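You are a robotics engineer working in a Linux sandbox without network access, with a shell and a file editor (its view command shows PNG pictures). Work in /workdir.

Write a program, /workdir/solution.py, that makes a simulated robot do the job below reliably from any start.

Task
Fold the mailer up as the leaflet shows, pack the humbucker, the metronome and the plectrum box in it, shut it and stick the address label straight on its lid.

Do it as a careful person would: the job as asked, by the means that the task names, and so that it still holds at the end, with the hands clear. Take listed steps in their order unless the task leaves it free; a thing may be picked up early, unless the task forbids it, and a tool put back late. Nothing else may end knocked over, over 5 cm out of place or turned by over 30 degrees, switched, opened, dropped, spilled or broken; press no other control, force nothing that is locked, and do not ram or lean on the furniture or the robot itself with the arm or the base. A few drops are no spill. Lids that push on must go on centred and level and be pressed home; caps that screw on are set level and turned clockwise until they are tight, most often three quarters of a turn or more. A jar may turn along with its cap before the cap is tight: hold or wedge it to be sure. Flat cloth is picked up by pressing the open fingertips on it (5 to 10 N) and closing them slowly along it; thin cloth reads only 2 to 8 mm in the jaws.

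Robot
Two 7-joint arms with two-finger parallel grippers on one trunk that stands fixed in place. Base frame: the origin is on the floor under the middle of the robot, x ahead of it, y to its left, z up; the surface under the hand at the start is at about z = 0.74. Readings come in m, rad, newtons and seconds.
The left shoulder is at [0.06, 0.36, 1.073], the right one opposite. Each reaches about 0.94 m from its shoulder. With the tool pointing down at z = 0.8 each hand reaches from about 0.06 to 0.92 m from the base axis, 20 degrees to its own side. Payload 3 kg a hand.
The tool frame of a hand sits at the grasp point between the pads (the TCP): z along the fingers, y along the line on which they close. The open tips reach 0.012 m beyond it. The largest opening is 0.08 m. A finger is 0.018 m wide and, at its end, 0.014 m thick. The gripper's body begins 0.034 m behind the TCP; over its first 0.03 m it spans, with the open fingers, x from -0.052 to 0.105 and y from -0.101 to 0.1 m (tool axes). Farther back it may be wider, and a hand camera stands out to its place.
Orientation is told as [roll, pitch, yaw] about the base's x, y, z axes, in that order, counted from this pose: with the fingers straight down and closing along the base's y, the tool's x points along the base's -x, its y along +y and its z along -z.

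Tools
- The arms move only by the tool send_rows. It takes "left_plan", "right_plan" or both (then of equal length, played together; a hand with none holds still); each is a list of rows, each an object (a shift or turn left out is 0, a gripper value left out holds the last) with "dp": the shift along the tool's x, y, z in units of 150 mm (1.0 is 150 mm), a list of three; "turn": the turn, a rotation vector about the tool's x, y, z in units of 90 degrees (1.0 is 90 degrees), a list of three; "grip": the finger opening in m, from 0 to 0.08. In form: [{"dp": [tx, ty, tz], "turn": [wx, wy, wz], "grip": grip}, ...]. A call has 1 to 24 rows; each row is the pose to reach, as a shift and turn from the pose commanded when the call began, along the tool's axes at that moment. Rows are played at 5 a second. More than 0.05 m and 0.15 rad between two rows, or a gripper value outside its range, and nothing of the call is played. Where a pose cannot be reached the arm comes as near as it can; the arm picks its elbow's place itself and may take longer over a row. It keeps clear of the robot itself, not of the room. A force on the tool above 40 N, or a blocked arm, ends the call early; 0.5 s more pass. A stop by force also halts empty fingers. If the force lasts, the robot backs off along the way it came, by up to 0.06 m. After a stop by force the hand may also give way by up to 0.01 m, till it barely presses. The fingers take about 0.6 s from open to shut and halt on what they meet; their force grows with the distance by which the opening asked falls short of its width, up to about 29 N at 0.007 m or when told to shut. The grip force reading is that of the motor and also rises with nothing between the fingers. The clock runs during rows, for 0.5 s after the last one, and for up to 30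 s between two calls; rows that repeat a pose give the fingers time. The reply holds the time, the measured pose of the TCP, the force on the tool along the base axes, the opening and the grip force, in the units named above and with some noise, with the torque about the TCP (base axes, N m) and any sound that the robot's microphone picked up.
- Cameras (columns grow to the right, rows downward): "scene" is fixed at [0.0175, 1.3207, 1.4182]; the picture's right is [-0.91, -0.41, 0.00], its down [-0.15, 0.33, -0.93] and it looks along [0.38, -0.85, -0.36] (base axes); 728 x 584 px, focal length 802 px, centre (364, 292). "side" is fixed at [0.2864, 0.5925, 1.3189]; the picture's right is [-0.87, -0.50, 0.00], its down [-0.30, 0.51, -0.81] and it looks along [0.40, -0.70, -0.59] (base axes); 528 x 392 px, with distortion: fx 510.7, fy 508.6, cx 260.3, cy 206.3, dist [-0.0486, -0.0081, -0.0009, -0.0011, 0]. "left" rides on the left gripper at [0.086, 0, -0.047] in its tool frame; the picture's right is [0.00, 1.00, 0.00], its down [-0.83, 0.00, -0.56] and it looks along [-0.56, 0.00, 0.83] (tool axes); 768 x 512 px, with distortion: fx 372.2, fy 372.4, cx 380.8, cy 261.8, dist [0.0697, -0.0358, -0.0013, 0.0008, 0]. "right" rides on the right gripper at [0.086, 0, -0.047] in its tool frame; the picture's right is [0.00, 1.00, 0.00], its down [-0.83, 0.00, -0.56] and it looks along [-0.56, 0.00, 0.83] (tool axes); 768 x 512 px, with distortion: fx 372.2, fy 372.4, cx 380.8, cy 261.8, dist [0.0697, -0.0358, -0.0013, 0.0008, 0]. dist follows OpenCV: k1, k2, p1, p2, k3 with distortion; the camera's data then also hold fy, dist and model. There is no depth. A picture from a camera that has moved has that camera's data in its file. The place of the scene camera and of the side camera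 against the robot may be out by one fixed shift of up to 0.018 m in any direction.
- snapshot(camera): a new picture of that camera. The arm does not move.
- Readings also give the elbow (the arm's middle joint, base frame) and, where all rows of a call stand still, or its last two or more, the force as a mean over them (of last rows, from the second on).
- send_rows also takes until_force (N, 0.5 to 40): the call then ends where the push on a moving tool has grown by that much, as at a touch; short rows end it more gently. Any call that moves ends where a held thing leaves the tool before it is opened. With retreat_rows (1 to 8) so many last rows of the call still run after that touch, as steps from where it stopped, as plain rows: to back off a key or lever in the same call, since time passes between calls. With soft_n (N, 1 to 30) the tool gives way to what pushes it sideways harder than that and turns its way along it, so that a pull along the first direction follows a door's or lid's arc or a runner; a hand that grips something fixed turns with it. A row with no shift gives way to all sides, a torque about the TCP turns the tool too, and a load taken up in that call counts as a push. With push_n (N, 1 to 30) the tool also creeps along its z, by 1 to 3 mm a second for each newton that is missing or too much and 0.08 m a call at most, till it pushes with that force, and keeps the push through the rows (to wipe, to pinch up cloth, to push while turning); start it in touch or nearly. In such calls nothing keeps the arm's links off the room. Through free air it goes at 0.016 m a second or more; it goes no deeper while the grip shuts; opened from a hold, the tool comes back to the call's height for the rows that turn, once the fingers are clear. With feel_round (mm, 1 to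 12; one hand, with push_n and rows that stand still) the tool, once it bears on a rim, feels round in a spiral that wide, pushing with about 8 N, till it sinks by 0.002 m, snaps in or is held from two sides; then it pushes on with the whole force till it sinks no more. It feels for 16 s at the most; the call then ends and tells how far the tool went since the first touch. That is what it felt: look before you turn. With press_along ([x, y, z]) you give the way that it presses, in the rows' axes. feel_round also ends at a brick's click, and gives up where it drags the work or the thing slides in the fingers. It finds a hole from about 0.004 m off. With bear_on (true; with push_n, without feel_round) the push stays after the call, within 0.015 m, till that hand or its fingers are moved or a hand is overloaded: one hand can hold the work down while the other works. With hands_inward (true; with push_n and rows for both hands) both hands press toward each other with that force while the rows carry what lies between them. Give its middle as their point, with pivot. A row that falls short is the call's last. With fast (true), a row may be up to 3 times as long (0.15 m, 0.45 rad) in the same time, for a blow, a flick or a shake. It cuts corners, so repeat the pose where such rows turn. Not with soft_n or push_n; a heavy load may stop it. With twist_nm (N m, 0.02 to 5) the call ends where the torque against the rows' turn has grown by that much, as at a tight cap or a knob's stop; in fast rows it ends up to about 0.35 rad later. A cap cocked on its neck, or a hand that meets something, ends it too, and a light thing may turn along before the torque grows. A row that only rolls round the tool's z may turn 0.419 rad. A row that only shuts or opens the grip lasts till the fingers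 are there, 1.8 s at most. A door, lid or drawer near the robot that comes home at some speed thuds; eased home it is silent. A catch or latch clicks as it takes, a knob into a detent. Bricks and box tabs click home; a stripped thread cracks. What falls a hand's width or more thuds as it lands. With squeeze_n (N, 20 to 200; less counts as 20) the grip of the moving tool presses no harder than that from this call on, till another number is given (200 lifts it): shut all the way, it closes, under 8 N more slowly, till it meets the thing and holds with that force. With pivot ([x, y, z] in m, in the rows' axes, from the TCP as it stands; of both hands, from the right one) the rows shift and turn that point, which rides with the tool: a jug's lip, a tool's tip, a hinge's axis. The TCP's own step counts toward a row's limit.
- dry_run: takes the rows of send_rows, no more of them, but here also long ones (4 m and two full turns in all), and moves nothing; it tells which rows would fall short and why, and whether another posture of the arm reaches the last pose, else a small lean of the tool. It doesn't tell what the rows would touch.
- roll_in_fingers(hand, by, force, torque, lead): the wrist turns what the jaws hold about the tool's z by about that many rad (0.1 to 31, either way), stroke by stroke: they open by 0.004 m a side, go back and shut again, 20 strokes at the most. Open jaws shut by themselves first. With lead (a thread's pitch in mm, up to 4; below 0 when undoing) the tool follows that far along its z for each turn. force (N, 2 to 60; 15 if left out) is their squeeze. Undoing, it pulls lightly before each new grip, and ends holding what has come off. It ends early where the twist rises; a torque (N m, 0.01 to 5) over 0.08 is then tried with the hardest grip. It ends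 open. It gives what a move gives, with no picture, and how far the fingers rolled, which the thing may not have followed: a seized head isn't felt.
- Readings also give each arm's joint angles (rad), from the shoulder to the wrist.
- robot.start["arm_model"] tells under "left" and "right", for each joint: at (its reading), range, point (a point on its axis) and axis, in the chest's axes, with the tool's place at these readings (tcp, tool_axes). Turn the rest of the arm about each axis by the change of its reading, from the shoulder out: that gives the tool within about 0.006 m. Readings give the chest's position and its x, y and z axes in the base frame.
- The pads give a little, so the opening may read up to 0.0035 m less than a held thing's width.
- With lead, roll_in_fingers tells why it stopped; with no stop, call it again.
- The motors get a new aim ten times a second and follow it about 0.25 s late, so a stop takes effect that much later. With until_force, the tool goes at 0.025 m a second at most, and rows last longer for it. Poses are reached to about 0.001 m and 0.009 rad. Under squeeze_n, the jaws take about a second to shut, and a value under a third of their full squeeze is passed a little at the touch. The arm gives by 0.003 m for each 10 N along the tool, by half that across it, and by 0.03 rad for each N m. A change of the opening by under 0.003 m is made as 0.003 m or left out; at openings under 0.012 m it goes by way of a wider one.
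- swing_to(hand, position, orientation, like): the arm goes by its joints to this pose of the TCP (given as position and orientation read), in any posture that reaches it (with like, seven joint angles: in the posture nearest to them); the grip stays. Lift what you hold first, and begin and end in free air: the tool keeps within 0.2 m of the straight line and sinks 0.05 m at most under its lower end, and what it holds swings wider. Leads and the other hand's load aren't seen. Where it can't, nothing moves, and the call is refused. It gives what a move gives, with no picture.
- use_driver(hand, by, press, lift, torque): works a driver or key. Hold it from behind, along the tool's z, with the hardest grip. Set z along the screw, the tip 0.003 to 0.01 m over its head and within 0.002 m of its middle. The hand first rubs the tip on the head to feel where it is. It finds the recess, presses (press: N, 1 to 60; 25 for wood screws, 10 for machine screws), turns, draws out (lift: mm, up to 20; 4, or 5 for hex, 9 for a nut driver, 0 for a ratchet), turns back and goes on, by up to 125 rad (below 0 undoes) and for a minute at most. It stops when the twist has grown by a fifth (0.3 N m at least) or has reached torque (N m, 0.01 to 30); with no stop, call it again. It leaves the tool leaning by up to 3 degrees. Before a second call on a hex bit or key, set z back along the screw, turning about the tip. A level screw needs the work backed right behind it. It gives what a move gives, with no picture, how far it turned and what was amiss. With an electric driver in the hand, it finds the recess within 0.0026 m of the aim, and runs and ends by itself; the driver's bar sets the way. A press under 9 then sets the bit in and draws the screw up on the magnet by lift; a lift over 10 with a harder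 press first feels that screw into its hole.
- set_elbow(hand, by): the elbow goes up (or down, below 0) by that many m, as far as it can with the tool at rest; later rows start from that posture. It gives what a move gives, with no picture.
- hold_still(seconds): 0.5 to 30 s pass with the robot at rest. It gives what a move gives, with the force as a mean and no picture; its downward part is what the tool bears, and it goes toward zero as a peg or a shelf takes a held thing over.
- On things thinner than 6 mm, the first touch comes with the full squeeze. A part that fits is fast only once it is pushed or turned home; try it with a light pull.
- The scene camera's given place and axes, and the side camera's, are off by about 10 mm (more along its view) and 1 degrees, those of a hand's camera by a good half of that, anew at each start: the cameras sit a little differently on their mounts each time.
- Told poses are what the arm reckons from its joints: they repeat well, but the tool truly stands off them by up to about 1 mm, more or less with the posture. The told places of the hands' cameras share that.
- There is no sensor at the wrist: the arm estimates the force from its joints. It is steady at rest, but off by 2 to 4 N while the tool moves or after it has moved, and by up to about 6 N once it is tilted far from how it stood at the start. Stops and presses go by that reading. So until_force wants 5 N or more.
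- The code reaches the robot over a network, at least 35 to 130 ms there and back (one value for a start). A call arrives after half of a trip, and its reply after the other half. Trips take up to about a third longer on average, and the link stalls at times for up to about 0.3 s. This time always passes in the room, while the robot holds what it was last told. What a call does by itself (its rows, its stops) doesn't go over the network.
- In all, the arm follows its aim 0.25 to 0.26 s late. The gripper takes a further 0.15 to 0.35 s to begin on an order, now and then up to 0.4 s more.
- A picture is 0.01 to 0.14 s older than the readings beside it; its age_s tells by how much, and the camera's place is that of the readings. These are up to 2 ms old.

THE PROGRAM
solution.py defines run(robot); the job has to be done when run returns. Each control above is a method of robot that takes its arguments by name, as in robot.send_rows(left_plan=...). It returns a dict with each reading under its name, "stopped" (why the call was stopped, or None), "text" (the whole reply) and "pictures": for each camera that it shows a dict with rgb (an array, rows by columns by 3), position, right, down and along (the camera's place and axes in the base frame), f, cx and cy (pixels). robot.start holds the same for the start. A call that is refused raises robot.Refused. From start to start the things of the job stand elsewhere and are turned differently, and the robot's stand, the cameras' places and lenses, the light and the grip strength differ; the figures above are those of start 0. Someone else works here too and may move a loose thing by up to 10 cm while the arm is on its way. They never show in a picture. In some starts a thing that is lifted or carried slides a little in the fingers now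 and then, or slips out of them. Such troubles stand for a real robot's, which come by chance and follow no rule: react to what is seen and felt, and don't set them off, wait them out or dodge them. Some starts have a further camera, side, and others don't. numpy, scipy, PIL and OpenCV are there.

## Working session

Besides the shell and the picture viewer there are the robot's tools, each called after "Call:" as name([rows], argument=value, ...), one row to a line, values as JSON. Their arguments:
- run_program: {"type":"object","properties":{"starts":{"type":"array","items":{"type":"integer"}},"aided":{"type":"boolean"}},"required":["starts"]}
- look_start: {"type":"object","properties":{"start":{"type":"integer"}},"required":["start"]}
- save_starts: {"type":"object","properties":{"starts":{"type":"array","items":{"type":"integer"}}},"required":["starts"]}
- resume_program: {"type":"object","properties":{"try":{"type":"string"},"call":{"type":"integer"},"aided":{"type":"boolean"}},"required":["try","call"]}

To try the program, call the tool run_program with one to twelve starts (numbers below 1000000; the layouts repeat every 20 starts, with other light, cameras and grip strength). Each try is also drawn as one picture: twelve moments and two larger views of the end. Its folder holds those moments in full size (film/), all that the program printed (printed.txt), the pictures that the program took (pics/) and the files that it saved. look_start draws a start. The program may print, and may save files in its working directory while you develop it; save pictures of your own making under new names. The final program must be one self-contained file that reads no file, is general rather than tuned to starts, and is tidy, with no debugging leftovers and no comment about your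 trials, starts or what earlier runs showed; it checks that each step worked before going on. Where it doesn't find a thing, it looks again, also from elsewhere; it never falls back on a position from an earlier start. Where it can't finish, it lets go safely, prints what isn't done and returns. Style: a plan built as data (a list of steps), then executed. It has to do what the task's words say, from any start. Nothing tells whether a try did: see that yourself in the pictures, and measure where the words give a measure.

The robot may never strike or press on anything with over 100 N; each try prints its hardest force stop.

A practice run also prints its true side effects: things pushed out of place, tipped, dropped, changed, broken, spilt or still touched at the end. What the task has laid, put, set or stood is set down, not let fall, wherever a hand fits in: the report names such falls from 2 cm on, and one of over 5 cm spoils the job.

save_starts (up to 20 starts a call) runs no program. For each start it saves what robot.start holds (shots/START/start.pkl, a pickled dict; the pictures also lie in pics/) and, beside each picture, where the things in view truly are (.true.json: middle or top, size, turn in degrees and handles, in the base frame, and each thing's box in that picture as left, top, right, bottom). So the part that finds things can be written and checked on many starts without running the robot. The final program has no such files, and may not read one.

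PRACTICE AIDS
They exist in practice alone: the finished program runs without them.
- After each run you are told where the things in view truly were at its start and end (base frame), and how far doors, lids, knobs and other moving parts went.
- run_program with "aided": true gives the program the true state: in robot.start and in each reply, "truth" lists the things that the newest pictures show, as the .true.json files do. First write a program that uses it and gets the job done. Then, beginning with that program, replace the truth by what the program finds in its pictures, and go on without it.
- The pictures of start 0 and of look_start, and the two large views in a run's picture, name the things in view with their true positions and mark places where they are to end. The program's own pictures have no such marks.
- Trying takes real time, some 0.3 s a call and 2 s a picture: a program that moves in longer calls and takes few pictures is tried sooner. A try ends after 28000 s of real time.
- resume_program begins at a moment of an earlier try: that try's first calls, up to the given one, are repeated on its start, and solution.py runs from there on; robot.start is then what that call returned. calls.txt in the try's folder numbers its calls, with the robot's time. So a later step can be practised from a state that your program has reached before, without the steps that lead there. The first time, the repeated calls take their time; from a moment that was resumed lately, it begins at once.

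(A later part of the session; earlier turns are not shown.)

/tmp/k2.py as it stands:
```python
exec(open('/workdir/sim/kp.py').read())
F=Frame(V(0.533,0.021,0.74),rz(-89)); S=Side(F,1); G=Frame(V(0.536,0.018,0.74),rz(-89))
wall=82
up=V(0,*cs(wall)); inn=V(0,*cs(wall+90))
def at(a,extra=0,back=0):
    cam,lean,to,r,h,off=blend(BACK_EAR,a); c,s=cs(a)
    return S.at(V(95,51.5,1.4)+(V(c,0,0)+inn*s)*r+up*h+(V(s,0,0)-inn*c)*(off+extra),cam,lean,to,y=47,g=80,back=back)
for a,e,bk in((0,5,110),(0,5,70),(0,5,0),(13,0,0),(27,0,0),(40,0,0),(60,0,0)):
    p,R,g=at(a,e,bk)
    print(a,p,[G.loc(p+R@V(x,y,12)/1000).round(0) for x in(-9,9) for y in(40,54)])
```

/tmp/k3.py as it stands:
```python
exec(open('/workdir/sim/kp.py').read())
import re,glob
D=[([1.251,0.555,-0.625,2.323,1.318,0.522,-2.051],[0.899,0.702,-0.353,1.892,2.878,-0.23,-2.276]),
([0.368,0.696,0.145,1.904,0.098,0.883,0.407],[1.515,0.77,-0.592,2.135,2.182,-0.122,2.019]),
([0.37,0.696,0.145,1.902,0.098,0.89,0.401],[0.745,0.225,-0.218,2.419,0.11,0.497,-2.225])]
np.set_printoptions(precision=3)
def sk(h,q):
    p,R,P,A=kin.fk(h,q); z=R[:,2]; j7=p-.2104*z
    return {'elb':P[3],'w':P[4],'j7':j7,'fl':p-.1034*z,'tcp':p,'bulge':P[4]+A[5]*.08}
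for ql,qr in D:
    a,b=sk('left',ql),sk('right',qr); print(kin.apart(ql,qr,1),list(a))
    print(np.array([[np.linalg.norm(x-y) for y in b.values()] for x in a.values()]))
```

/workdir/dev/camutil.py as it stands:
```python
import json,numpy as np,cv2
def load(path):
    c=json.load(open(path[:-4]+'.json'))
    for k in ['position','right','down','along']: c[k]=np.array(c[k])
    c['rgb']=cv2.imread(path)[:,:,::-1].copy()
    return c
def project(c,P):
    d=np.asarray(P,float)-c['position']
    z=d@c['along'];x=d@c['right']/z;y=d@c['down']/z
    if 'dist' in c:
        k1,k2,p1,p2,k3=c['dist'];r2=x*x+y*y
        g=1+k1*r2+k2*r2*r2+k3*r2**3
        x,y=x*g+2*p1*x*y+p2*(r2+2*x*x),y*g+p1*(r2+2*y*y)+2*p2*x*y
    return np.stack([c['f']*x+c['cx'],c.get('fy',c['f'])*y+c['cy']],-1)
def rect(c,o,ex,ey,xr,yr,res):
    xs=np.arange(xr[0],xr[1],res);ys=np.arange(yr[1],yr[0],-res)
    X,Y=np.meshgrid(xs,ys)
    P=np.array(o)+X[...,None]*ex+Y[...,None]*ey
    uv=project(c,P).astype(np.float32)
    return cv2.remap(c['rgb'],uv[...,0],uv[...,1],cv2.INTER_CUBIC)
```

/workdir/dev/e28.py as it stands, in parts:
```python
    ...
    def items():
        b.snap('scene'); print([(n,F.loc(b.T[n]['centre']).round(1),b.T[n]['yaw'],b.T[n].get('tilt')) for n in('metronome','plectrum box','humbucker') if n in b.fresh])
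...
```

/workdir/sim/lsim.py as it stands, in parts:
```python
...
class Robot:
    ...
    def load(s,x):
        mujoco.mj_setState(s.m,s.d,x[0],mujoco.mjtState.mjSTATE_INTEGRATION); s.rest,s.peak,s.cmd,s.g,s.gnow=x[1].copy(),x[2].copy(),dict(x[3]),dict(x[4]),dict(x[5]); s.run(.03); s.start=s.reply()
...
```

```bash
cd /workdir; cat dev/e36.py dev/e37.py; cat sim/k3.py; cat dev/pv.py; python3 -c "
import pickle
L=pickle.load(open('sim/layouts.pkl','rb'))
print(type(L)); 
import numpy as np
np.set_printoptions(precision=0,suppress=True)
for k in (L if isinstance(L,dict) else range(len(L))): print(k,{a:np.round(b).tolist() for a,b in L[k].items()})
"
```

```text
def label_pose(L,v,z,lean,g=None,u=0,back=0,y=0):
    p=L.at((u,v,z),L.R(0,lean,-90),(0,y,12+back))
    return p if g is None else p+(g/1000,)
def run_(robot):
    b=Bot(robot); b.lenient=1
    b.to('left',[.5,.33,1.0]); b.to('right',[.45,-.2,1.0]); 
    L=Frame(V(.647,-.33,.74),rz(-109)); F=Frame(V(.537,.083,.74),rz(-90)); G=[L]
    def say(tag,cams=('right',)):
        for c in cams: b.snap(c)
        t=b.T['address label']; print(tag,G[0].loc(t['centre']).round(1),t['yaw'],t['tilt'],t['foot_top_z'],b.r['right_gripper_width'],(G[0].M.T@b.force('right')).round(1),(G[0].M.T@V(*b.r['right_ft_torque'])).round(2),L.loc(b.T['label feeder']['centre']).round(1))
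    def arc(a,r=8,v0=-10,g=None,back=0,u=-31,dz=0): return label_pose(L,v0-r*math.cos(d2r(a)),75.5+dz+r*math.sin(d2r(a)),90-a,g,u,back=back)
    b.swing('right',*label_pose(L,-60,220,0,30))
    b.move(right=[arc(35,g=30,back=80)]); b.where('right')
    b.move(right=[arc(35)]); say('at'); b.where('right')
    b.grip('right',0); say('pinched')
    for a in (4,8,14,22):
        b.move(right=[swivel(arc(35),L.W(-13,0,76),L.M[:,1]*d2r(a))],step=0.002,astep=0.04); say(f'roll {a}')
    b.move(right=[swivel(arc(35,dz=10),L.W(-13,0,86),L.M[:,1]*d2r(22))],step=0.002,astep=0.04); say('up')
    b.move(right=[arc(35,dz=30)],step=0.003,astep=0.04); say('up')
    b.move(right=[arc(35,dz=70)]); say('up'); G[0]=F
    S=Side(F,1)
    b.move(left=[F.at((-150,40,120),F.R(180,35,180))+(0.08,)]); b.where('left')
    def lay(h,g=None,back=0,dv=0): return label_pose(F,-15+dv,55.6+h,55,g,-14,back,y=0 if not g else ysign(F,F.R(0,55,-90),(0,0,-1))*g/2)
    b.move(right=[lay(90),lay(45)]); b.where('right'); say('over',('left',))
    for h in(30,24,18,14,12.5):
        b.move(right=[lay(h)],step=0.003); say(f'h {h}',('left',))
    b.move(right=[lay(13,8)]*3); say('open',('left','right'))
    for dv in(-5,-10,-16,-25,-50):
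        b.move(right=[lay(13,8,dv=dv)],step=0.003); say(f'back {dv}',('left',))
    b.move(right=[lay(80,8,dv=-60)]); say('end',('left','right','side'))
def label_pose(L,v,z,lean,g=None,u=0,back=0,y=0):
    p=L.at((u,v,z),L.R(0,lean,-90),(0,y,12+back))
    return p if g is None else p+(g/1000,)
def run_(robot):
    b=Bot(robot); b.lenient=1
    F=Frame(V(.537,.083,.74),rz(-90)); G=[F]
    def say(tag,cams=('right',)):
        for c in cams: b.snap(c)
        t=b.T['address label']; print(tag,G[0].loc(t['centre']).round(1),t['yaw'],t['tilt'],t['foot_top_z'],b.r['right_gripper_width'],(G[0].M.T@b.force('right')).round(1),(G[0].M.T@b.force('left')).round(1),b.T['mailer']['centre'])
    def lay(h,g=None,back=0,dv=0): return label_pose(F,-15+dv,55.6+h,55,g,-14,back,y=0 if not g else ysign(F,F.R(0,55,-90),(0,0,-1))*g/2)
    def press(u,v,z): return F.at((u,v,55.6+5+z),F.R(135,35,135))+(0,)
    b.move(left=[F.at((-200,80,160),F.R(160,30,160))+(0,)]); b.swing('left',*press(-90,90,80),fam='C')
    b.move(left=[press(-14,24,30),press(-14,24,8)]); say('above'); b.where('left')
    b.move(left=[press(-14,24,-3)],step=0.002); say('pressed',('right','side')); b.where('left')
    b.move(right=[lay(13,8)]*3); say('open')
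    for dv in(-4,-8,-14,-25,-50):
        b.move(right=[lay(13,8,dv=dv)],step=0.003); say(f'back {dv}')
    b.move(right=[lay(80,8,dv=-60)]); say('end',('right','side'))
    b.move(left=[press(-14,24,30),press(-120,80,90)]); say('free',('right','side'))
exec(open('/workdir/sim/k2.py').read().split("def pose")[0])
from scipy.optimize import least_squares
WALL=[.535,.525,.62,.545,.58,.64,.555,.585,.585,.52,.54,.545,.58,.54,.53,.535,.585,.595,.515,.555]
def tool(L,phi,psi,u=-32,r=9,flip=1):
    a=V(0,math.cos(d2r(phi)),-math.sin(d2r(phi))); e=V(1,0,0); z=a*math.cos(d2r(psi))+e*math.sin(d2r(psi)); x=flip*(e*math.cos(d2r(psi))-a*math.sin(d2r(psi)))
    R=L.M@np.array([x,np.cross(z,x),z]).T
    return L.at(V(u,-10,76)-a*r,R)
def posture(h,p,R,seed,wall):
    def res(q):
        P,Q,J,_=kin.fk(h,q)
        return np.r_[(P-p)*300,rotvec(Q@R.T)*100,np.maximum(.35-np.minimum(q-lo,hi-q),0)*2,np.maximum(-wall+.13-J[3:,1],0)*20,(q-seed)*.05]
    r=least_squares(res,np.clip(seed,lo+.01,hi-.01),bounds=(lo,hi),max_nfev=40); q=r.x
    return q,r.cost,np.minimum(q-lo,hi-q).min(),wall+kin.fk(h,q)[2][3:,1].min()
if __name__=='__main__':
  for s in map(int,sys.argv[1:]):
    t=truth(s,'address label'); L=Frame(V(*t['centre'][:2],.74),rz(t['yaw'])); print(s,t['centre'][:2],t['yaw'])
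    for phi in(45,60,72):
        out=[]
        for psi in(0,15,30,45):
            best=None
            for flip in(1,-1):
                p,R=tool(L,phi,psi,flip=flip)
                for n,like in likes('right',p,R).items():
                    like=np.array(like); like[6]=(like[6]+3.9)%(2*math.pi)-3.9
                    q,c,m,w=posture('right',p,R,like,WALL[s])
                    if best is None or c<best[0]: best=(c,m,w,flip,n,q)
            out.append(f"psi{psi}: c{best[0]:.2f} m{best[1]:.2f} w{best[2]:.2f} f{best[3]}{best[4]} q5={best[5][4]:.1f}")
        print('  ',phi,' | '.join(out))
"""offline perception helpers"""
import sys,glob,json,time,re,os
sys.path.insert(0,'/workdir/dev')
from camutil import load
exec(''.join(open(f'/workdir/src/{n}.py').read() for n in('a_geometry','b_arms','c_model','d_eyes')))
np.set_printoptions(precision=2,suppress=True,linewidth=200)
def truth(n):
    T={}
    for f in glob.glob(f'/workdir/shots/{n%20}/pics/*.true.json'):
        d=json.load(open(f)); d=d if isinstance(d,list) else d['things']
        for t in d: T[t['name']]=t
    return {k:vec(t['centre'][0]*1000,t['centre'][1]*1000,t.get('yaw',0)) for k,t in T.items() if 'centre' in t}
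def views_of(run,opening=80):
    cams={h:Camera(load(f'{run}/pics/000_{h}.png')) for h in HANDS}
    V={os.path.basename(f)[:-4]:View(cams[h],load(f),opening) for h in HANDS for f in sorted(glob.glob(f'{run}/pics/*_{h}.png'))}
    return cams,V
def overlay(view,solids,inside=None,outside='table',im=None):
    im=view.picture['rgb'][...,::-1].copy() if im is None else im
    im[view.colours['seen']==0]//=2
    for p in view.project(along(np.vstack(solids),view.outline(solids))): cv2.circle(im,tuple(np.int32(p*16)),12,(0,255,255),-1,cv2.LINE_AA,4)
    if inside:
        for p in view.edges(solids,inside,outside,3)[1]: cv2.circle(im,tuple(np.int32(p*16)),12,(0,0,255),-1,cv2.LINE_AA,4)
    return im
def sheet(ims,cols,scale):
    ims=[cv2.resize(i,None,fx=scale,fy=scale,interpolation=cv2.INTER_AREA) for i in ims]; ims+=[ims[0]*0]*(-len(ims)%cols)
    cv2.imwrite('/workdir/v/a.png',np.vstack([np.hstack(ims[i:i+cols]) for i in range(0,len(ims),cols)]))
def card_probe(angles):
    s=folded(angles); return [("card",fringe(s,-10)),("not card",fringe(s,10))]
def calibrated(run,n):
    cams,V=views_of(run); flat=folded({})
    def shape(p):
        cams['left'].error,cams['right'].error=p[3:9],p[9:]
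        return [placed(s,*p[:3]) for s in flat]
    v,q=fit(list(V.values()),shape,np.append(truth(n)['mailer']+(3,-3,1),np.zeros(12)),(20,20,10)+MOUNT_SLACK*2,'card',reaches=(24,16,10,6,4,3))
    return cams,{k:View(w.camera,w.picture,80) for k,w in V.items()}
<class 'dict'>
0 {'mailer': [604.0, -69.0, -31.0], 'humbucker': [671.0, 274.0, 178.0], 'metronome': [529.0, 202.0, 23.0], 'plectrum box': [819.0, 191.0, 36.0], 'address label': [628.0, -329.0, -107.0], 'mailer front wall': [564.0, -136.0, 0.0], 'mailer left lid wing': [592.0, 119.0, 0.0], 'mailer left back ear': [542.0, 57.0, 0.0], 'mailer left front ear': [464.0, -75.0, 0.0], 'mailer left inner wall': [446.0, 25.0, 0.0], 'mailer right front ear': [666.0, -194.0, 0.0], 'mailer left wall top': [471.0, 10.0, 0.0], 'label feeder': [679.0, -345.0, -107.0], 'mailer left outer wall': [497.0, -5.0, 0.0], 'mailer right outer wall': [712.0, -133.0, 0.0], 'feeder': [679.0, -344.0, -107.0]}
1 {'mailer': [521.0, -18.0, -91.0], 'humbucker': [586.0, 333.0, 125.0], 'metronome': [635.0, 217.0, 26.0], 'plectrum box': [737.0, 342.0, 141.0], 'address label': [647.0, -330.0, -109.0], 'power lead': [575.0, 472.0, 0.0], 'power plug': [687.0, 493.0, 90.0], 'patch lead': [573.0, 558.0, 0.0], 'patch plug': [694.0, 579.0, 90.0], 'mailer right back ear': [594.0, -137.0, 0.0], 'mailer right wall top': [517.0, -172.0, 0.0], 'mailer right inner wall': [516.0, -201.0, 0.0], 'mailer right lid wing': [673.0, -128.0, 0.0], 'feeder': [697.0, -347.0, -109.0]}
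2 {'mailer': [535.0, -42.0, 113.0], 'humbucker': [409.0, 287.0, -94.0], 'metronome': [547.0, 250.0, -79.0], 'plectrum box': [701.0, 53.0, -112.0], 'address label': [676.0, -323.0, -82.0], 'power plug': [587.0, 393.0, 90.0], 'power lead': [475.0, 372.0, 0.0], 'patch plug': [594.0, 479.0, 90.0], 'mailer right inner wall': [461.0, 127.0, 0.0], 'patch lead': [473.0, 459.0, 0.0], 'mailer right front ear': [558.0, 96.0, 0.0], 'mailer right wall top': [473.0, 100.0, 0.0], 'mailer right outer wall': [485.0, 73.0, 0.0], 'feeder': [728.0, -316.0, -82.0]}
3 {'mailer': [458.0, -36.0, -88.0], 'humbucker': [415.0, 229.0, -148.0], 'metronome': [590.0, 279.0, -172.0], 'plectrum box': [542.0, 180.0, 37.0], 'address label': [454.0, -343.0, -96.0], 'power plug': [537.0, 493.0, 90.0], 'mailer right back ear': [538.0, -150.0, 0.0], 'label feeder': [506.0, -349.0, -96.0], 'mailer right lid wing': [617.0, -136.0, 0.0], 'mailer right wall top': [463.0, -190.0, 0.0], 'mailer right outer wall': [462.0, -161.0, 0.0], 'mailer right inner wall': [464.0, -219.0, 0.0], 'power lead': [425.0, 472.0, 0.0], 'mailer left inner wall': [451.0, 148.0, 0.0], 'feeder': [507.0, -349.0, -96.0]}
4 {'mailer': [597.0, -70.0, 40.0], 'humbucker': [501.0, 316.0, -64.0], 'metronome': [687.0, 213.0, -113.0], 'plectrum box': [584.0, 261.0, 143.0], 'address label': [523.0, -366.0, -119.0], 'label feeder': [569.0, -392.0, -119.0], 'mailer left front ear': [555.0, -204.0, 0.0], 'mailer right lid wing': [580.0, 117.0, 0.0], 'power plug': [637.0, 443.0, 90.0], 'mailer front wall': [647.0, -130.0, 0.0], 'power lead': [525.0, 422.0, 0.0], 'mailer left outer wall': [501.0, -150.0, 0.0], 'mailer left wall top': [478.0, -169.0, 0.0], 'mailer tuck flap': [452.0, 105.0, 0.0], 'feeder': [569.0, -392.0, -119.0]}
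5 {'mailer': [435.0, -168.0, -80.0], 'humbucker': [404.0, 271.0, 83.0], 'metronome': [590.0, 141.0, 119.0], 'plectrum box': [439.0, 181.0, -26.0], 'address label': [362.0, -435.0, -105.0], 'mailer right back ear': [531.0, -270.0, 0.0], 'mailer right lid wing': [606.0, -245.0, 0.0], 'mailer right wall top': [462.0, -321.0, 0.0], 'mailer right outer wall': [457.0, -291.0, 0.0], 'power plug': [487.0, 393.0, 90.0], 'mailer right inner wall': [467.0, -349.0, 0.0], 'mailer lid': [587.0, -141.0, 0.0], 'mailer back wall': [512.0, -154.0, 0.0], 'label feeder': [413.0, -449.0, -105.0], 'feeder': [413.0, -449.0, -105.0]}
6 {'mailer': [570.0, 76.0, 58.0], 'humbucker': [419.0, 393.0, -110.0], 'metronome': [507.0, 340.0, -128.0], 'plectrum box': [610.0, 375.0, 12.0], 'address label': [483.0, -409.0, -61.0], 'mailer left front ear': [573.0, -64.0, 0.0], 'mailer front wall': [636.0, 35.0, 0.0], 'mailer right lid wing': [495.0, 248.0, 0.0], 'leaflet': [876.0, 48.0, -99.0], 'mailer left outer wall': [504.0, -30.0, 0.0], 'mailer left wall top': [488.0, -55.0, 0.0], 'mailer left inner wall': [473.0, -80.0, 0.0], 'mailer right back ear': [568.0, 216.0, 0.0], 'mailer tuck flap': [378.0, 197.0, 0.0], 'power lead': [475.0, 472.0, 0.0], 'feeder': [529.0, -383.0, -61.0]}
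7 {'mailer': [446.0, -117.0, -113.0], 'humbucker': [549.0, 197.0, 87.0], 'metronome': [435.0, 356.0, 5.0], 'plectrum box': [611.0, 312.0, -25.0], 'address label': [581.0, -386.0, -61.0], 'power plug': [537.0, 443.0, 90.0], 'mailer back wall': [518.0, -147.0, 0.0], 'mailer right back ear': [471.0, -254.0, 0.0], 'mailer lid': [588.0, -177.0, 0.0], 'mailer right lid wing': [547.0, -275.0, 0.0], 'mailer right outer wall': [397.0, -232.0, 0.0], 'power lead': [425.0, 422.0, 0.0], 'mailer right wall top': [385.0, -259.0, 0.0], 'patch plug': [544.0, 487.0, 90.0], 'feeder': [627.0, -360.0, -61.0]}
8 {'mailer': [582.0, -35.0, -98.0], 'humbucker': [574.0, 282.0, -160.0], 'metronome': [740.0, 198.0, 95.0], 'plectrum box': [475.0, 195.0, -135.0], 'address label': [493.0, -454.0, -56.0], 'mailer right inner wall': [555.0, -216.0, 0.0], 'mailer right wall top': [559.0, -188.0, 0.0], 'mailer right outer wall': [564.0, -158.0, 0.0], 'label feeder': [537.0, -424.0, -56.0], 'mailer right front ear': [489.0, -139.0, 0.0], 'mailer right back ear': [641.0, -162.0, 0.0], 'mailer left inner wall': [608.0, 147.0, 0.0], 'power lead': [525.0, 422.0, 0.0], 'mailer left wall top': [604.0, 119.0, 0.0], 'mailer left front ear': [523.0, 93.0, 0.0], 'feeder': [537.0, -424.0, -56.0]}
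9 {'mailer': [509.0, -61.0, 40.0], 'humbucker': [526.0, 279.0, -17.0], 'metronome': [417.0, 269.0, -151.0], 'plectrum box': [742.0, 317.0, -160.0], 'address label': [631.0, -321.0, -90.0], 'mailer left front ear': [470.0, -195.0, 0.0], 'mailer front wall': [560.0, -120.0, 0.0], 'mailer left outer wall': [414.0, -142.0, 0.0], 'mailer left wall top': [392.0, -161.0, 0.0], 'mailer left inner wall': [370.0, -180.0, 0.0], 'mailer left back ear': [371.0, -78.0, 0.0], 'label feeder': [684.0, -321.0, -90.0], 'mailer back wall': [459.0, -1.0, 0.0], 'mailer right front ear': [648.0, -43.0, 0.0], 'mailer right outer wall': [604.0, 21.0, 0.0], 'feeder': [684.0, -321.0, -90.0]}
10 {'mailer': [551.0, -23.0, -122.0], 'humbucker': [472.0, 196.0, 29.0], 'metronome': [501.0, 335.0, 74.0], 'plectrum box': [650.0, 274.0, -156.0], 'address label': [629.0, -360.0, -70.0], 'mailer right back ear': [555.0, -163.0, 0.0], 'mailer right lid wing': [628.0, -195.0, 0.0], 'mailer back wall': [618.0, -64.0, 0.0], 'mailer right outer wall': [486.0, -130.0, 0.0], 'mailer lid': [683.0, -104.0, 0.0], 'mailer right wall top': [470.0, -155.0, 0.0], 'mailer right inner wall': [455.0, -180.0, 0.0], 'mailer tuck flap': [745.0, -142.0, 0.0], 'mailer right front ear': [425.0, -83.0, 0.0], 'label feeder': [679.0, -342.0, -70.0], 'feeder': [679.0, -342.0, -70.0]}
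11 {'mailer': [375.0, 10.0, -116.0], 'humbucker': [590.0, 361.0, 70.0], 'metronome': [535.0, 266.0, -12.0], 'plectrum box': [439.0, 265.0, -18.0], 'address label': [543.0, -342.0, -123.0], 'mailer left inner wall': [454.0, 176.0, 0.0], 'mailer left wall top': [442.0, 150.0, 0.0], 'power plug': [487.0, 451.0, 90.0], 'mailer lid': [514.0, -57.0, 0.0], 'mailer left outer wall': [429.0, 123.0, 0.0], 'mailer back wall': [445.0, -24.0, 0.0], 'mailer right lid wing': [469.0, -153.0, 0.0], 'mailer tuck flap': [580.0, -88.0, 0.0], 'mailer right back ear': [393.0, -129.0, 0.0], 'mailer left back ear': [495.0, 83.0, 0.0], 'feeder': [587.0, -371.0, -123.0]}
12 {'mailer': [440.0, -79.0, -95.0], 'humbucker': [542.0, 253.0, -136.0], 'metronome': [426.0, 338.0, -162.0], 'plectrum box': [648.0, 252.0, 49.0], 'address label': [587.0, -417.0, -60.0], 'mailer right lid wing': [586.0, -197.0, 0.0], 'mailer tuck flap': [667.0, -98.0, 0.0], 'mailer lid': [594.0, -92.0, 0.0], 'label feeder': [633.0, -391.0, -60.0], 'mailer right back ear': [507.0, -202.0, 0.0], 'mailer back wall': [518.0, -85.0, 0.0], 'leaflet': [860.0, -60.0, -93.0], 'mailer right outer wall': [430.0, -204.0, 0.0], 'mailer right wall top': [428.0, -233.0, 0.0], 'power plug': [587.0, 401.0, 90.0], 'feeder': [633.0, -390.0, -60.0]}
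13 {'mailer': [514.0, 23.0, -116.0], 'humbucker': [411.0, 292.0, -28.0], 'metronome': [520.0, 319.0, -143.0], 'plectrum box': [693.0, 203.0, -66.0], 'address label': [588.0, -298.0, -106.0], 'label feeder': [639.0, -313.0, -106.0], 'mailer right lid wing': [606.0, -141.0, 0.0], 'mailer left front ear': [498.0, 162.0, 0.0], 'mailer left inner wall': [596.0, 188.0, 0.0], 'mailer right back ear': [531.0, -116.0, 0.0], 'mailer left wall top': [583.0, 162.0, 0.0], 'mailer tuck flap': [718.0, -78.0, 0.0], 'mailer lid': [653.0, -45.0, 0.0], 'mailer left outer wall': [570.0, 135.0, 0.0], 'mailer back wall': [584.0, -12.0, 0.0], 'feeder': [639.0, -313.0, -106.0]}
14 {'mailer': [583.0, -29.0, -86.0], 'humbucker': [738.0, 331.0, 18.0], 'metronome': [613.0, 271.0, -46.0], 'plectrum box': [704.0, 207.0, 161.0], 'address label': [591.0, -385.0, -107.0], 'mailer left inner wall': [572.0, 154.0, 0.0], 'mailer left wall top': [573.0, 125.0, 0.0], 'mailer left front ear': [499.0, 83.0, 0.0], 'mailer right front ear': [515.0, -151.0, 0.0], 'mailer right outer wall': [591.0, -154.0, 0.0], 'mailer left outer wall': [575.0, 95.0, 0.0], 'mailer right wall top': [593.0, -184.0, 0.0], 'mailer front wall': [506.0, -34.0, 0.0], 'mailer right inner wall': [595.0, -213.0, 0.0], 'mailer right back ear': [667.0, -141.0, 0.0], 'feeder': [642.0, -400.0, -107.0]}
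15 {'mailer': [452.0, -63.0, 152.0], 'humbucker': [451.0, 240.0, 61.0], 'metronome': [569.0, 291.0, -45.0], 'plectrum box': [353.0, 323.0, 44.0], 'address label': [421.0, -349.0, -103.0], 'leaflet': [776.0, -106.0, -101.0], 'mailer left inner wall': [614.0, -150.0, 0.0], 'mailer left wall top': [588.0, -136.0, 0.0], 'mailer left back ear': [519.0, -186.0, 0.0], 'mailer left outer wall': [562.0, -122.0, 0.0], 'power plug': [487.0, 493.0, 90.0], 'label feeder': [473.0, -360.0, -103.0], 'mailer left lid wing': [473.0, -250.0, 0.0], 'mailer left front ear': [591.0, -51.0, 0.0], 'feeder': [473.0, -361.0, -103.0]}
16 {'mailer': [567.0, -14.0, 96.0], 'humbucker': [402.0, 231.0, -131.0], 'metronome': [550.0, 338.0, 68.0], 'plectrum box': [652.0, 234.0, -86.0], 'address label': [423.0, -272.0, -91.0], 'mailer left back ear': [502.0, -138.0, 0.0], 'mailer left outer wall': [579.0, -138.0, 0.0], 'mailer left wall top': [582.0, -168.0, 0.0], 'label feeder': [476.0, -273.0, -91.0], 'mailer left inner wall': [585.0, -197.0, 0.0], 'mailer left lid wing': [423.0, -134.0, 0.0], 'mailer back wall': [489.0, -21.0, 0.0], 'mailer left front ear': [654.0, -123.0, 0.0], 'mailer lid': [413.0, -29.0, 0.0], 'mailer front wall': [644.0, -6.0, 0.0], 'feeder': [476.0, -273.0, -91.0]}
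17 {'mailer': [646.0, -34.0, 134.0], 'humbucker': [680.0, 312.0, 30.0], 'metronome': [712.0, 180.0, -88.0], 'plectrum box': [616.0, 187.0, -34.0], 'address label': [607.0, -364.0, -114.0], 'mailer left lid wing': [610.0, -219.0, 0.0], 'mailer lid': [536.0, -142.0, 0.0], 'mailer tuck flap': [484.0, -193.0, 0.0], 'power lead': [575.0, 472.0, 0.0], 'mailer left back ear': [674.0, -172.0, 0.0], 'mailer back wall': [591.0, -89.0, 0.0], 'power plug': [687.0, 493.0, 90.0], 'label feeder': [655.0, -386.0, -114.0], 'mailer left outer wall': [734.0, -124.0, 0.0], 'feeder': [655.0, -386.0, -114.0]}
18 {'mailer': [435.0, 85.0, -160.0], 'humbucker': [349.0, 230.0, -87.0], 'metronome': [416.0, 315.0, -84.0], 'plectrum box': [304.0, 370.0, 167.0], 'address label': [423.0, -335.0, -93.0], 'power plug': [487.0, 493.0, 90.0], 'power lead': [375.0, 472.0, 0.0], 'mailer lid': [488.0, -61.0, 0.0], 'mailer back wall': [462.0, 11.0, 0.0], 'mailer tuck flap': [513.0, -129.0, 0.0], 'patch plug': [494.0, 537.0, 90.0], 'mailer left lid wing': [588.0, -25.0, 0.0], 'mailer right lid wing': [389.0, -97.0, 0.0], 'patch lead': [373.0, 559.0, 0.0], 'feeder': [476.0, -338.0, -93.0]}
19 {'mailer': [393.0, -12.0, -85.0], 'humbucker': [394.0, 328.0, 148.0], 'metronome': [555.0, 190.0, 11.0], 'plectrum box': [558.0, 278.0, -140.0], 'address label': [371.0, -398.0, -79.0], 'mailer right lid wing': [556.0, -106.0, 0.0], 'mailer tuck flap': [620.0, 6.0, 0.0], 'leaflet': [782.0, 70.0, -86.0], 'power plug': [487.0, 493.0, 90.0], 'mailer right back ear': [479.0, -123.0, 0.0], 'mailer lid': [547.0, 0.0, 0.0], 'mailer left inner wall': [379.0, 171.0, 0.0], 'power lead': [375.0, 472.0, 0.0], 'mailer back wall': [471.0, -6.0, 0.0], 'feeder': [423.0, -388.0, -79.0]}
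```

```bash
cd /workdir; ls runs | tail -12; grep -v '^ *$' runs/057*/printed.txt | cut -c1-200 | head -40; grep -v '^ *$' runs/058*/printed.txt | cut -c1-200 | head -20; ls runs/057*/pics | grep png; cat sim/k2.py | head -30; cat dev/mont.py
```

```text
057_start1
058_start1
059_start1
059_start11
059_start15
059_start18
059_start5
059_start8
060_start1
060_start11
060_start5
060_start8
    right [0.5906, -0.3102, 0.9724] [ 0.1 -0.1 71. ] cmd err [0.3 0.3 0.4] w 0.0296 q [0.576, 0.093, -0.487, 2.241, 0.063, 0.82, -1.19]
    right [0.5708, -0.2719, 0.8732] [-55.2   0.   70.9] cmd err [ 0.6 -1.1  0.3] w 0.0296 q [1.031, 0.314, -0.78, 2.429, -2.283, 0.457, 1.321]
at [ 0.  0. 76.] -109.0 0 [0.815, 0.816] 0.0296 [ 2.7 -1.1  0.3] [0.23 0.22 0.22] [-0.2 52.8 37. ]
    right [0.633, -0.2926, 0.8266] [-55.    0.2  70.9] cmd err [ 0.9 -0.5 -0.4] w 0.0296 q [0.84, 0.581, -0.661, 2.18, -2.423, 0.375, 1.524]
pinched [ 0.  0. 81.] -109.0 0 [0.815, 0.827] 0.0002 [ 2.1 -1.9  0.2] [0.16 0.27 0.03] [-0.2 52.8 37. ]
roll 4 [ 0.9  0.3 83. ] -109.0 2 [0.815, 0.83] 0.0002 [ 4.1 -2.7  0.3] [0.17 0.23 0.02] [-0.2 52.8 37. ]
roll 8 [ 0.9  0.3 83. ] -109.0 2 [0.815, 0.832] 0.0002 [ 4.2 -1.8 -0.9] [0.16 0.27 0.1 ] [-0.2 52.8 37. ]
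roll 14 [ 1.9  0.7 85. ] -109.0 3 [0.815, 0.835] 0.0002 [ 3.1 -3.2  0.3] [0.14 0.25 0.08] [-0.2 52.8 37. ]
roll 22 [ 2.5  1.9 86. ] -109.0 2 [0.815, 0.837] 0.0002 [ 1.3 -2.9  0.5] [0.27 0.33 0.01] [-0.2 52.8 37. ]
up [ 2.2  2.9 91. ] -107.0 15 [0.815, 0.847] 0.0002 [ 1.8 -1.6 -0.1] [0.34 0.36 0.04] [-0.2 52.8 37. ]
up [-0.9 -3.5 98. ] -113.0 40 [0.817, 0.859] 0.0002 [ 1.9 -1.2  0.3] [0.34 0.28 0.11] [-0.2 52.8 37. ]
up [  0.   -3.2 138. ] -113.0 40 [0.856, 0.899] 0.0002 [ 0.6 -0.9  0. ] [ 0.37  0.14 -0.04] [-0.2 52.8 37. ]
    left [0.578, 0.2404, 0.8705] [  0.3 -35.2 -90.3] cmd err [1.  0.5 0.7] w 0.0798 q [0.024, 0.307, 0.079, 2.264, 0.946, 0.752, -2.246]
    right [0.5131, 0.0962, 0.8473] [-55.2  -0.1  90. ] cmd err [ 0.9 -0.8 -0.2] w 0.0002 q [0.77, 0.555, 0.136, 2.023, -1.799, 0.764, 0.859]
over [18. -1. 88.] -93.0 38 [0.808, 0.848] 0.0002 [ 1.9 -1.4  0.2] [0.32 0.15 0.1 ] [-0.2 52.8 37. ]
h 30 [17. -0. 74.] -92.0 36 [0.796, 0.833] 0.0002 [ 0.9 -0.7  0.1] [0.27 0.15 0.12] [-0.2 52.8 37. ]
h 24 [17.  1. 71.] -91.0 28 [0.796, 0.826] 0.0002 [ 0.9 -1.2 -0.2] [0.32 0.17 0.14] [-0.2 52.8 37. ]
h 18 [17.  2. 68.] -91.0 19 [0.796, 0.82] 0.0002 [ 1.7 -1.4 -0.5] [0.36 0.26 0.2 ] [-0.2 52.8 37. ]
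h 14 [17.  2. 66.] -91.0 14 [0.796, 0.816] 0.0002 [ 1.6 -0.8 -0.2] [0.28 0.28 0.19] [-0.2 52.8 37. ]
h 12.5 [17.  2. 65.] -91.0 12 [0.796, 0.815] 0.0002 [ 2.2 -0.9  1.1] [0.27 0.26 0.23] [-0.2 52.8 37. ]
open [17.  4. 66.] -91.0 16 [0.796, 0.815] 0.0084 [ 0.7 -1.2  0.1] [ 0.36  0.18 -0.07] [-0.2 52.8 37. ]
back -5 [17. -2. 66.] -91.0 17 [0.796, 0.815] 0.0084 [ 0.5 -1.3  1. ] [ 0.22  0.26 -0.02] [-0.2 52.8 37. ]
back -10 [17. -6. 66.] -91.0 17 [0.796, 0.815] 0.0084 [ 0.8 -1.2  0.5] [0.2  0.29 0.05] [-0.2 52.8 37. ]
back -16 [ 18. -12.  66.] -91.0 17 [0.796, 0.815] 0.0084 [ 0.7 -0.3  0.2] [0.24 0.27 0.05] [-0.2 52.8 37. ]
back -25 [ 17. -21.  66.] -91.0 17 [0.796, 0.815] 0.0084 [ 1.6 -2.5 -0.8] [0.39 0.3  0.05] [-0.2 52.8 37. ]
back -50 [ 17. -46.  66.] -91.0 16 [0.796, 0.815] 0.0084 [ 2.1 -0.4  0.8] [0.21 0.25 0.1 ] [-0.2 52.8 37. ]
end [ 14. -66. 115.] -107.0 46 [0.822, 0.888] 0.0082 [ 3.2 -2.1 -0.8] [0.47 0.26 0.12] [-0.2 52.8 37. ]
    left [0.6318, 0.1776, 0.8904] [   0.1  -35.  -135. ] cmd err [-0.1 -0.3 -0. ] w 0.0 q [0.581, 0.649, -0.499, 1.689, 0.77, 1.4, -2.594]
above [17.  2. 65.] -91.0 12 [0.796, 0.815] 0.0002 [ 2.2 -1.5  0.5] [ 0.8 -1.6  1.7] [0.537, 0.083, 0.741]
    left [0.5662, 0.1019, 0.8176] [   0.1  -35.  -135. ] cmd err [ 0.3  0.  -0.8] w 0.0 q [0.707, 0.653, -0.419, 1.881, 0.88, 1.173, -2.604]
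pressed [17.  3. 65.] -89.0 22 [0.795, 0.814] 0.0002 [ 1.5  1.2 -1.1] [-0.  -3.8 11.1] [0.537, 0.083, 0.741]
    left [0.5659, 0.1019, 0.8108] [   0.2  -35.  -135.1] cmd err [0.  0.  3.4] w 0.0 q [0.7, 0.665, -0.41, 1.88, 0.887, 1.162, -2.613]
open [17.  3. 65.] -89.0 21 [0.794, 0.816] 0.0084 [ 1.4 -1.4 -1.4] [-0.1 -3.3 10.5] [0.537, 0.083, 0.741]
back -4 [17.  2. 64.] -90.0 17 [0.794, 0.813] 0.0084 [ 2.5 -1.5 -0.6] [ 0.1 -3.  10.5] [0.537, 0.083, 0.741]
back -8 [17.  2. 62.] -90.0 13 [0.794, 0.811] 0.0084 [ 1.6 -0.8 -0.8] [ 0.2 -2.7 10.1] [0.537, 0.083, 0.741]
back -14 [17.  1. 54.] -91.0 2 [0.793, 0.796] 0.0084 [ 1.  -1.3 -0.2] [ 0.1 -2.9 10.3] [0.537, 0.082, 0.741]
back -25 [17.  1. 54.] -91.0 2 [0.793, 0.796] 0.0084 [ 0.6 -1.8  0.2] [ 0.1 -2.9 10.5] [0.537, 0.082, 0.741]
back -50 [17.  1. 54.] -91.0 2 [0.793, 0.796] 0.0084 [ 1.6 -0.9 -0.1] [ 0.2 -3.  10.3] [0.537, 0.082, 0.741]
end [17.  1. 54.] -91.0 2 [0.793, 0.796] 0.0084 [1.3 0.4 1. ] [ 0.1 -2.9 10.4] [0.537, 0.082, 0.741]
free [17.  1. 54.] -91.0 2 [0.793, 0.796] 0.0084 [ 1.7 -0.5  0.9] [-1.1  0.3  1.3] [0.537, 0.082, 0.741]
442_scene.png
450_right.png
452_right.png
454_right.png
456_right.png
458_right.png
460_right.png
462_right.png
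464_right.png
466_right.png
471_left.png
473_left.png
475_left.png
477_left.png
479_left.png
481_left.png
483_left.png
484_right.png
486_left.png
488_left.png
490_left.png
492_left.png
494_left.png
496_left.png
497_right.png
498_side.png
exec(open('/workdir/sim/kp.py').read())
import json
rng=np.random.default_rng(0)
def truth(s,name):
    for cam in('right','scene','side','left'):
        t=json.load(open(f'/workdir/shots/{s}/pics/000_{cam}.true.json')); t=t if isinstance(t,list) else [v for v in t.values() if isinstance(v,list)][0]
        for x in t:
            if x['name']==name: return x
lo,hi=kin.M['right']['range'].T
def pose(L,u,pitch,az,cam): return L.at((u,-10-8*math.cos(d2r(pitch)),75.5+8*math.sin(d2r(pitch))),L.R(cam+az,90-pitch,-90+az))
for s in range(20):
    t=truth(s,'address label'); L=Frame(V(*t['centre'][:2],.74),rz(t['yaw'])); out=[]
    for pitch in(35,50,65):
        best=(-1,)
        for n in 'NB':
            p,R=pose(L,-32,pitch,0,0); like=likes('right',p,R)[n]
            if n=='N': like[4]=-2.2; like[5]=.5; like[0]+=.5; like[2]-=.4; like[6]+=2.3
            q,e=kin.nearest('right',like,p,R)
            m=np.minimum(q-lo,hi-q); out.append(f"{n}{pitch}: {e:.3f} m{m.min():.2f}({m.argmin()+1}) e{kin.fk('right',q)[2][:,1].min():.2f}")
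    print(s,t['centre'][:2],t['yaw'],' | '.join(out))
print(lo,hi)
import cv2,numpy as np,sys,glob
# usage: mont.py out cols scale files...
out,cols,sc=sys.argv[1],int(sys.argv[2]),float(sys.argv[3])
ims=[]
for f in sys.argv[4:]:
    im=cv2.imread(f)
    if f.endswith('_right.png') or f.endswith('_left.png'): im=im[::-1,::-1].copy()
    im=cv2.resize(im,None,fx=sc,fy=sc,interpolation=cv2.INTER_AREA if sc<1 else cv2.INTER_CUBIC)
    cv2.putText(im,f.split('/')[-1][:-4],(4,16),0,0.5,(0,255,255),1)
    ims.append(im)
H=max(i.shape[0] for i in ims);W=max(i.shape[1] for i in ims)
rows=-(-len(ims)//cols)
M=np.zeros((rows*H,cols*W,3),np.uint8)
for k,i in enumerate(ims): M[k//cols*H:k//cols*H+i.shape[0],k%cols*W:k%cols*W+i.shape[1]]=i
cv2.imwrite(out,M)
```

```bash
cd /workdir; P=runs/057_start1/pics; python3 dev/mont.py v/a.png 3 0.55 $P/450_right.png $P/466_right.png $P/471_left.png $P/481_left.png $(ls runs/058_start1/pics/*right.png | tail -1) $(ls runs/058_start1/pics/*side.png | tail -1)
```

```text
(no output)
```

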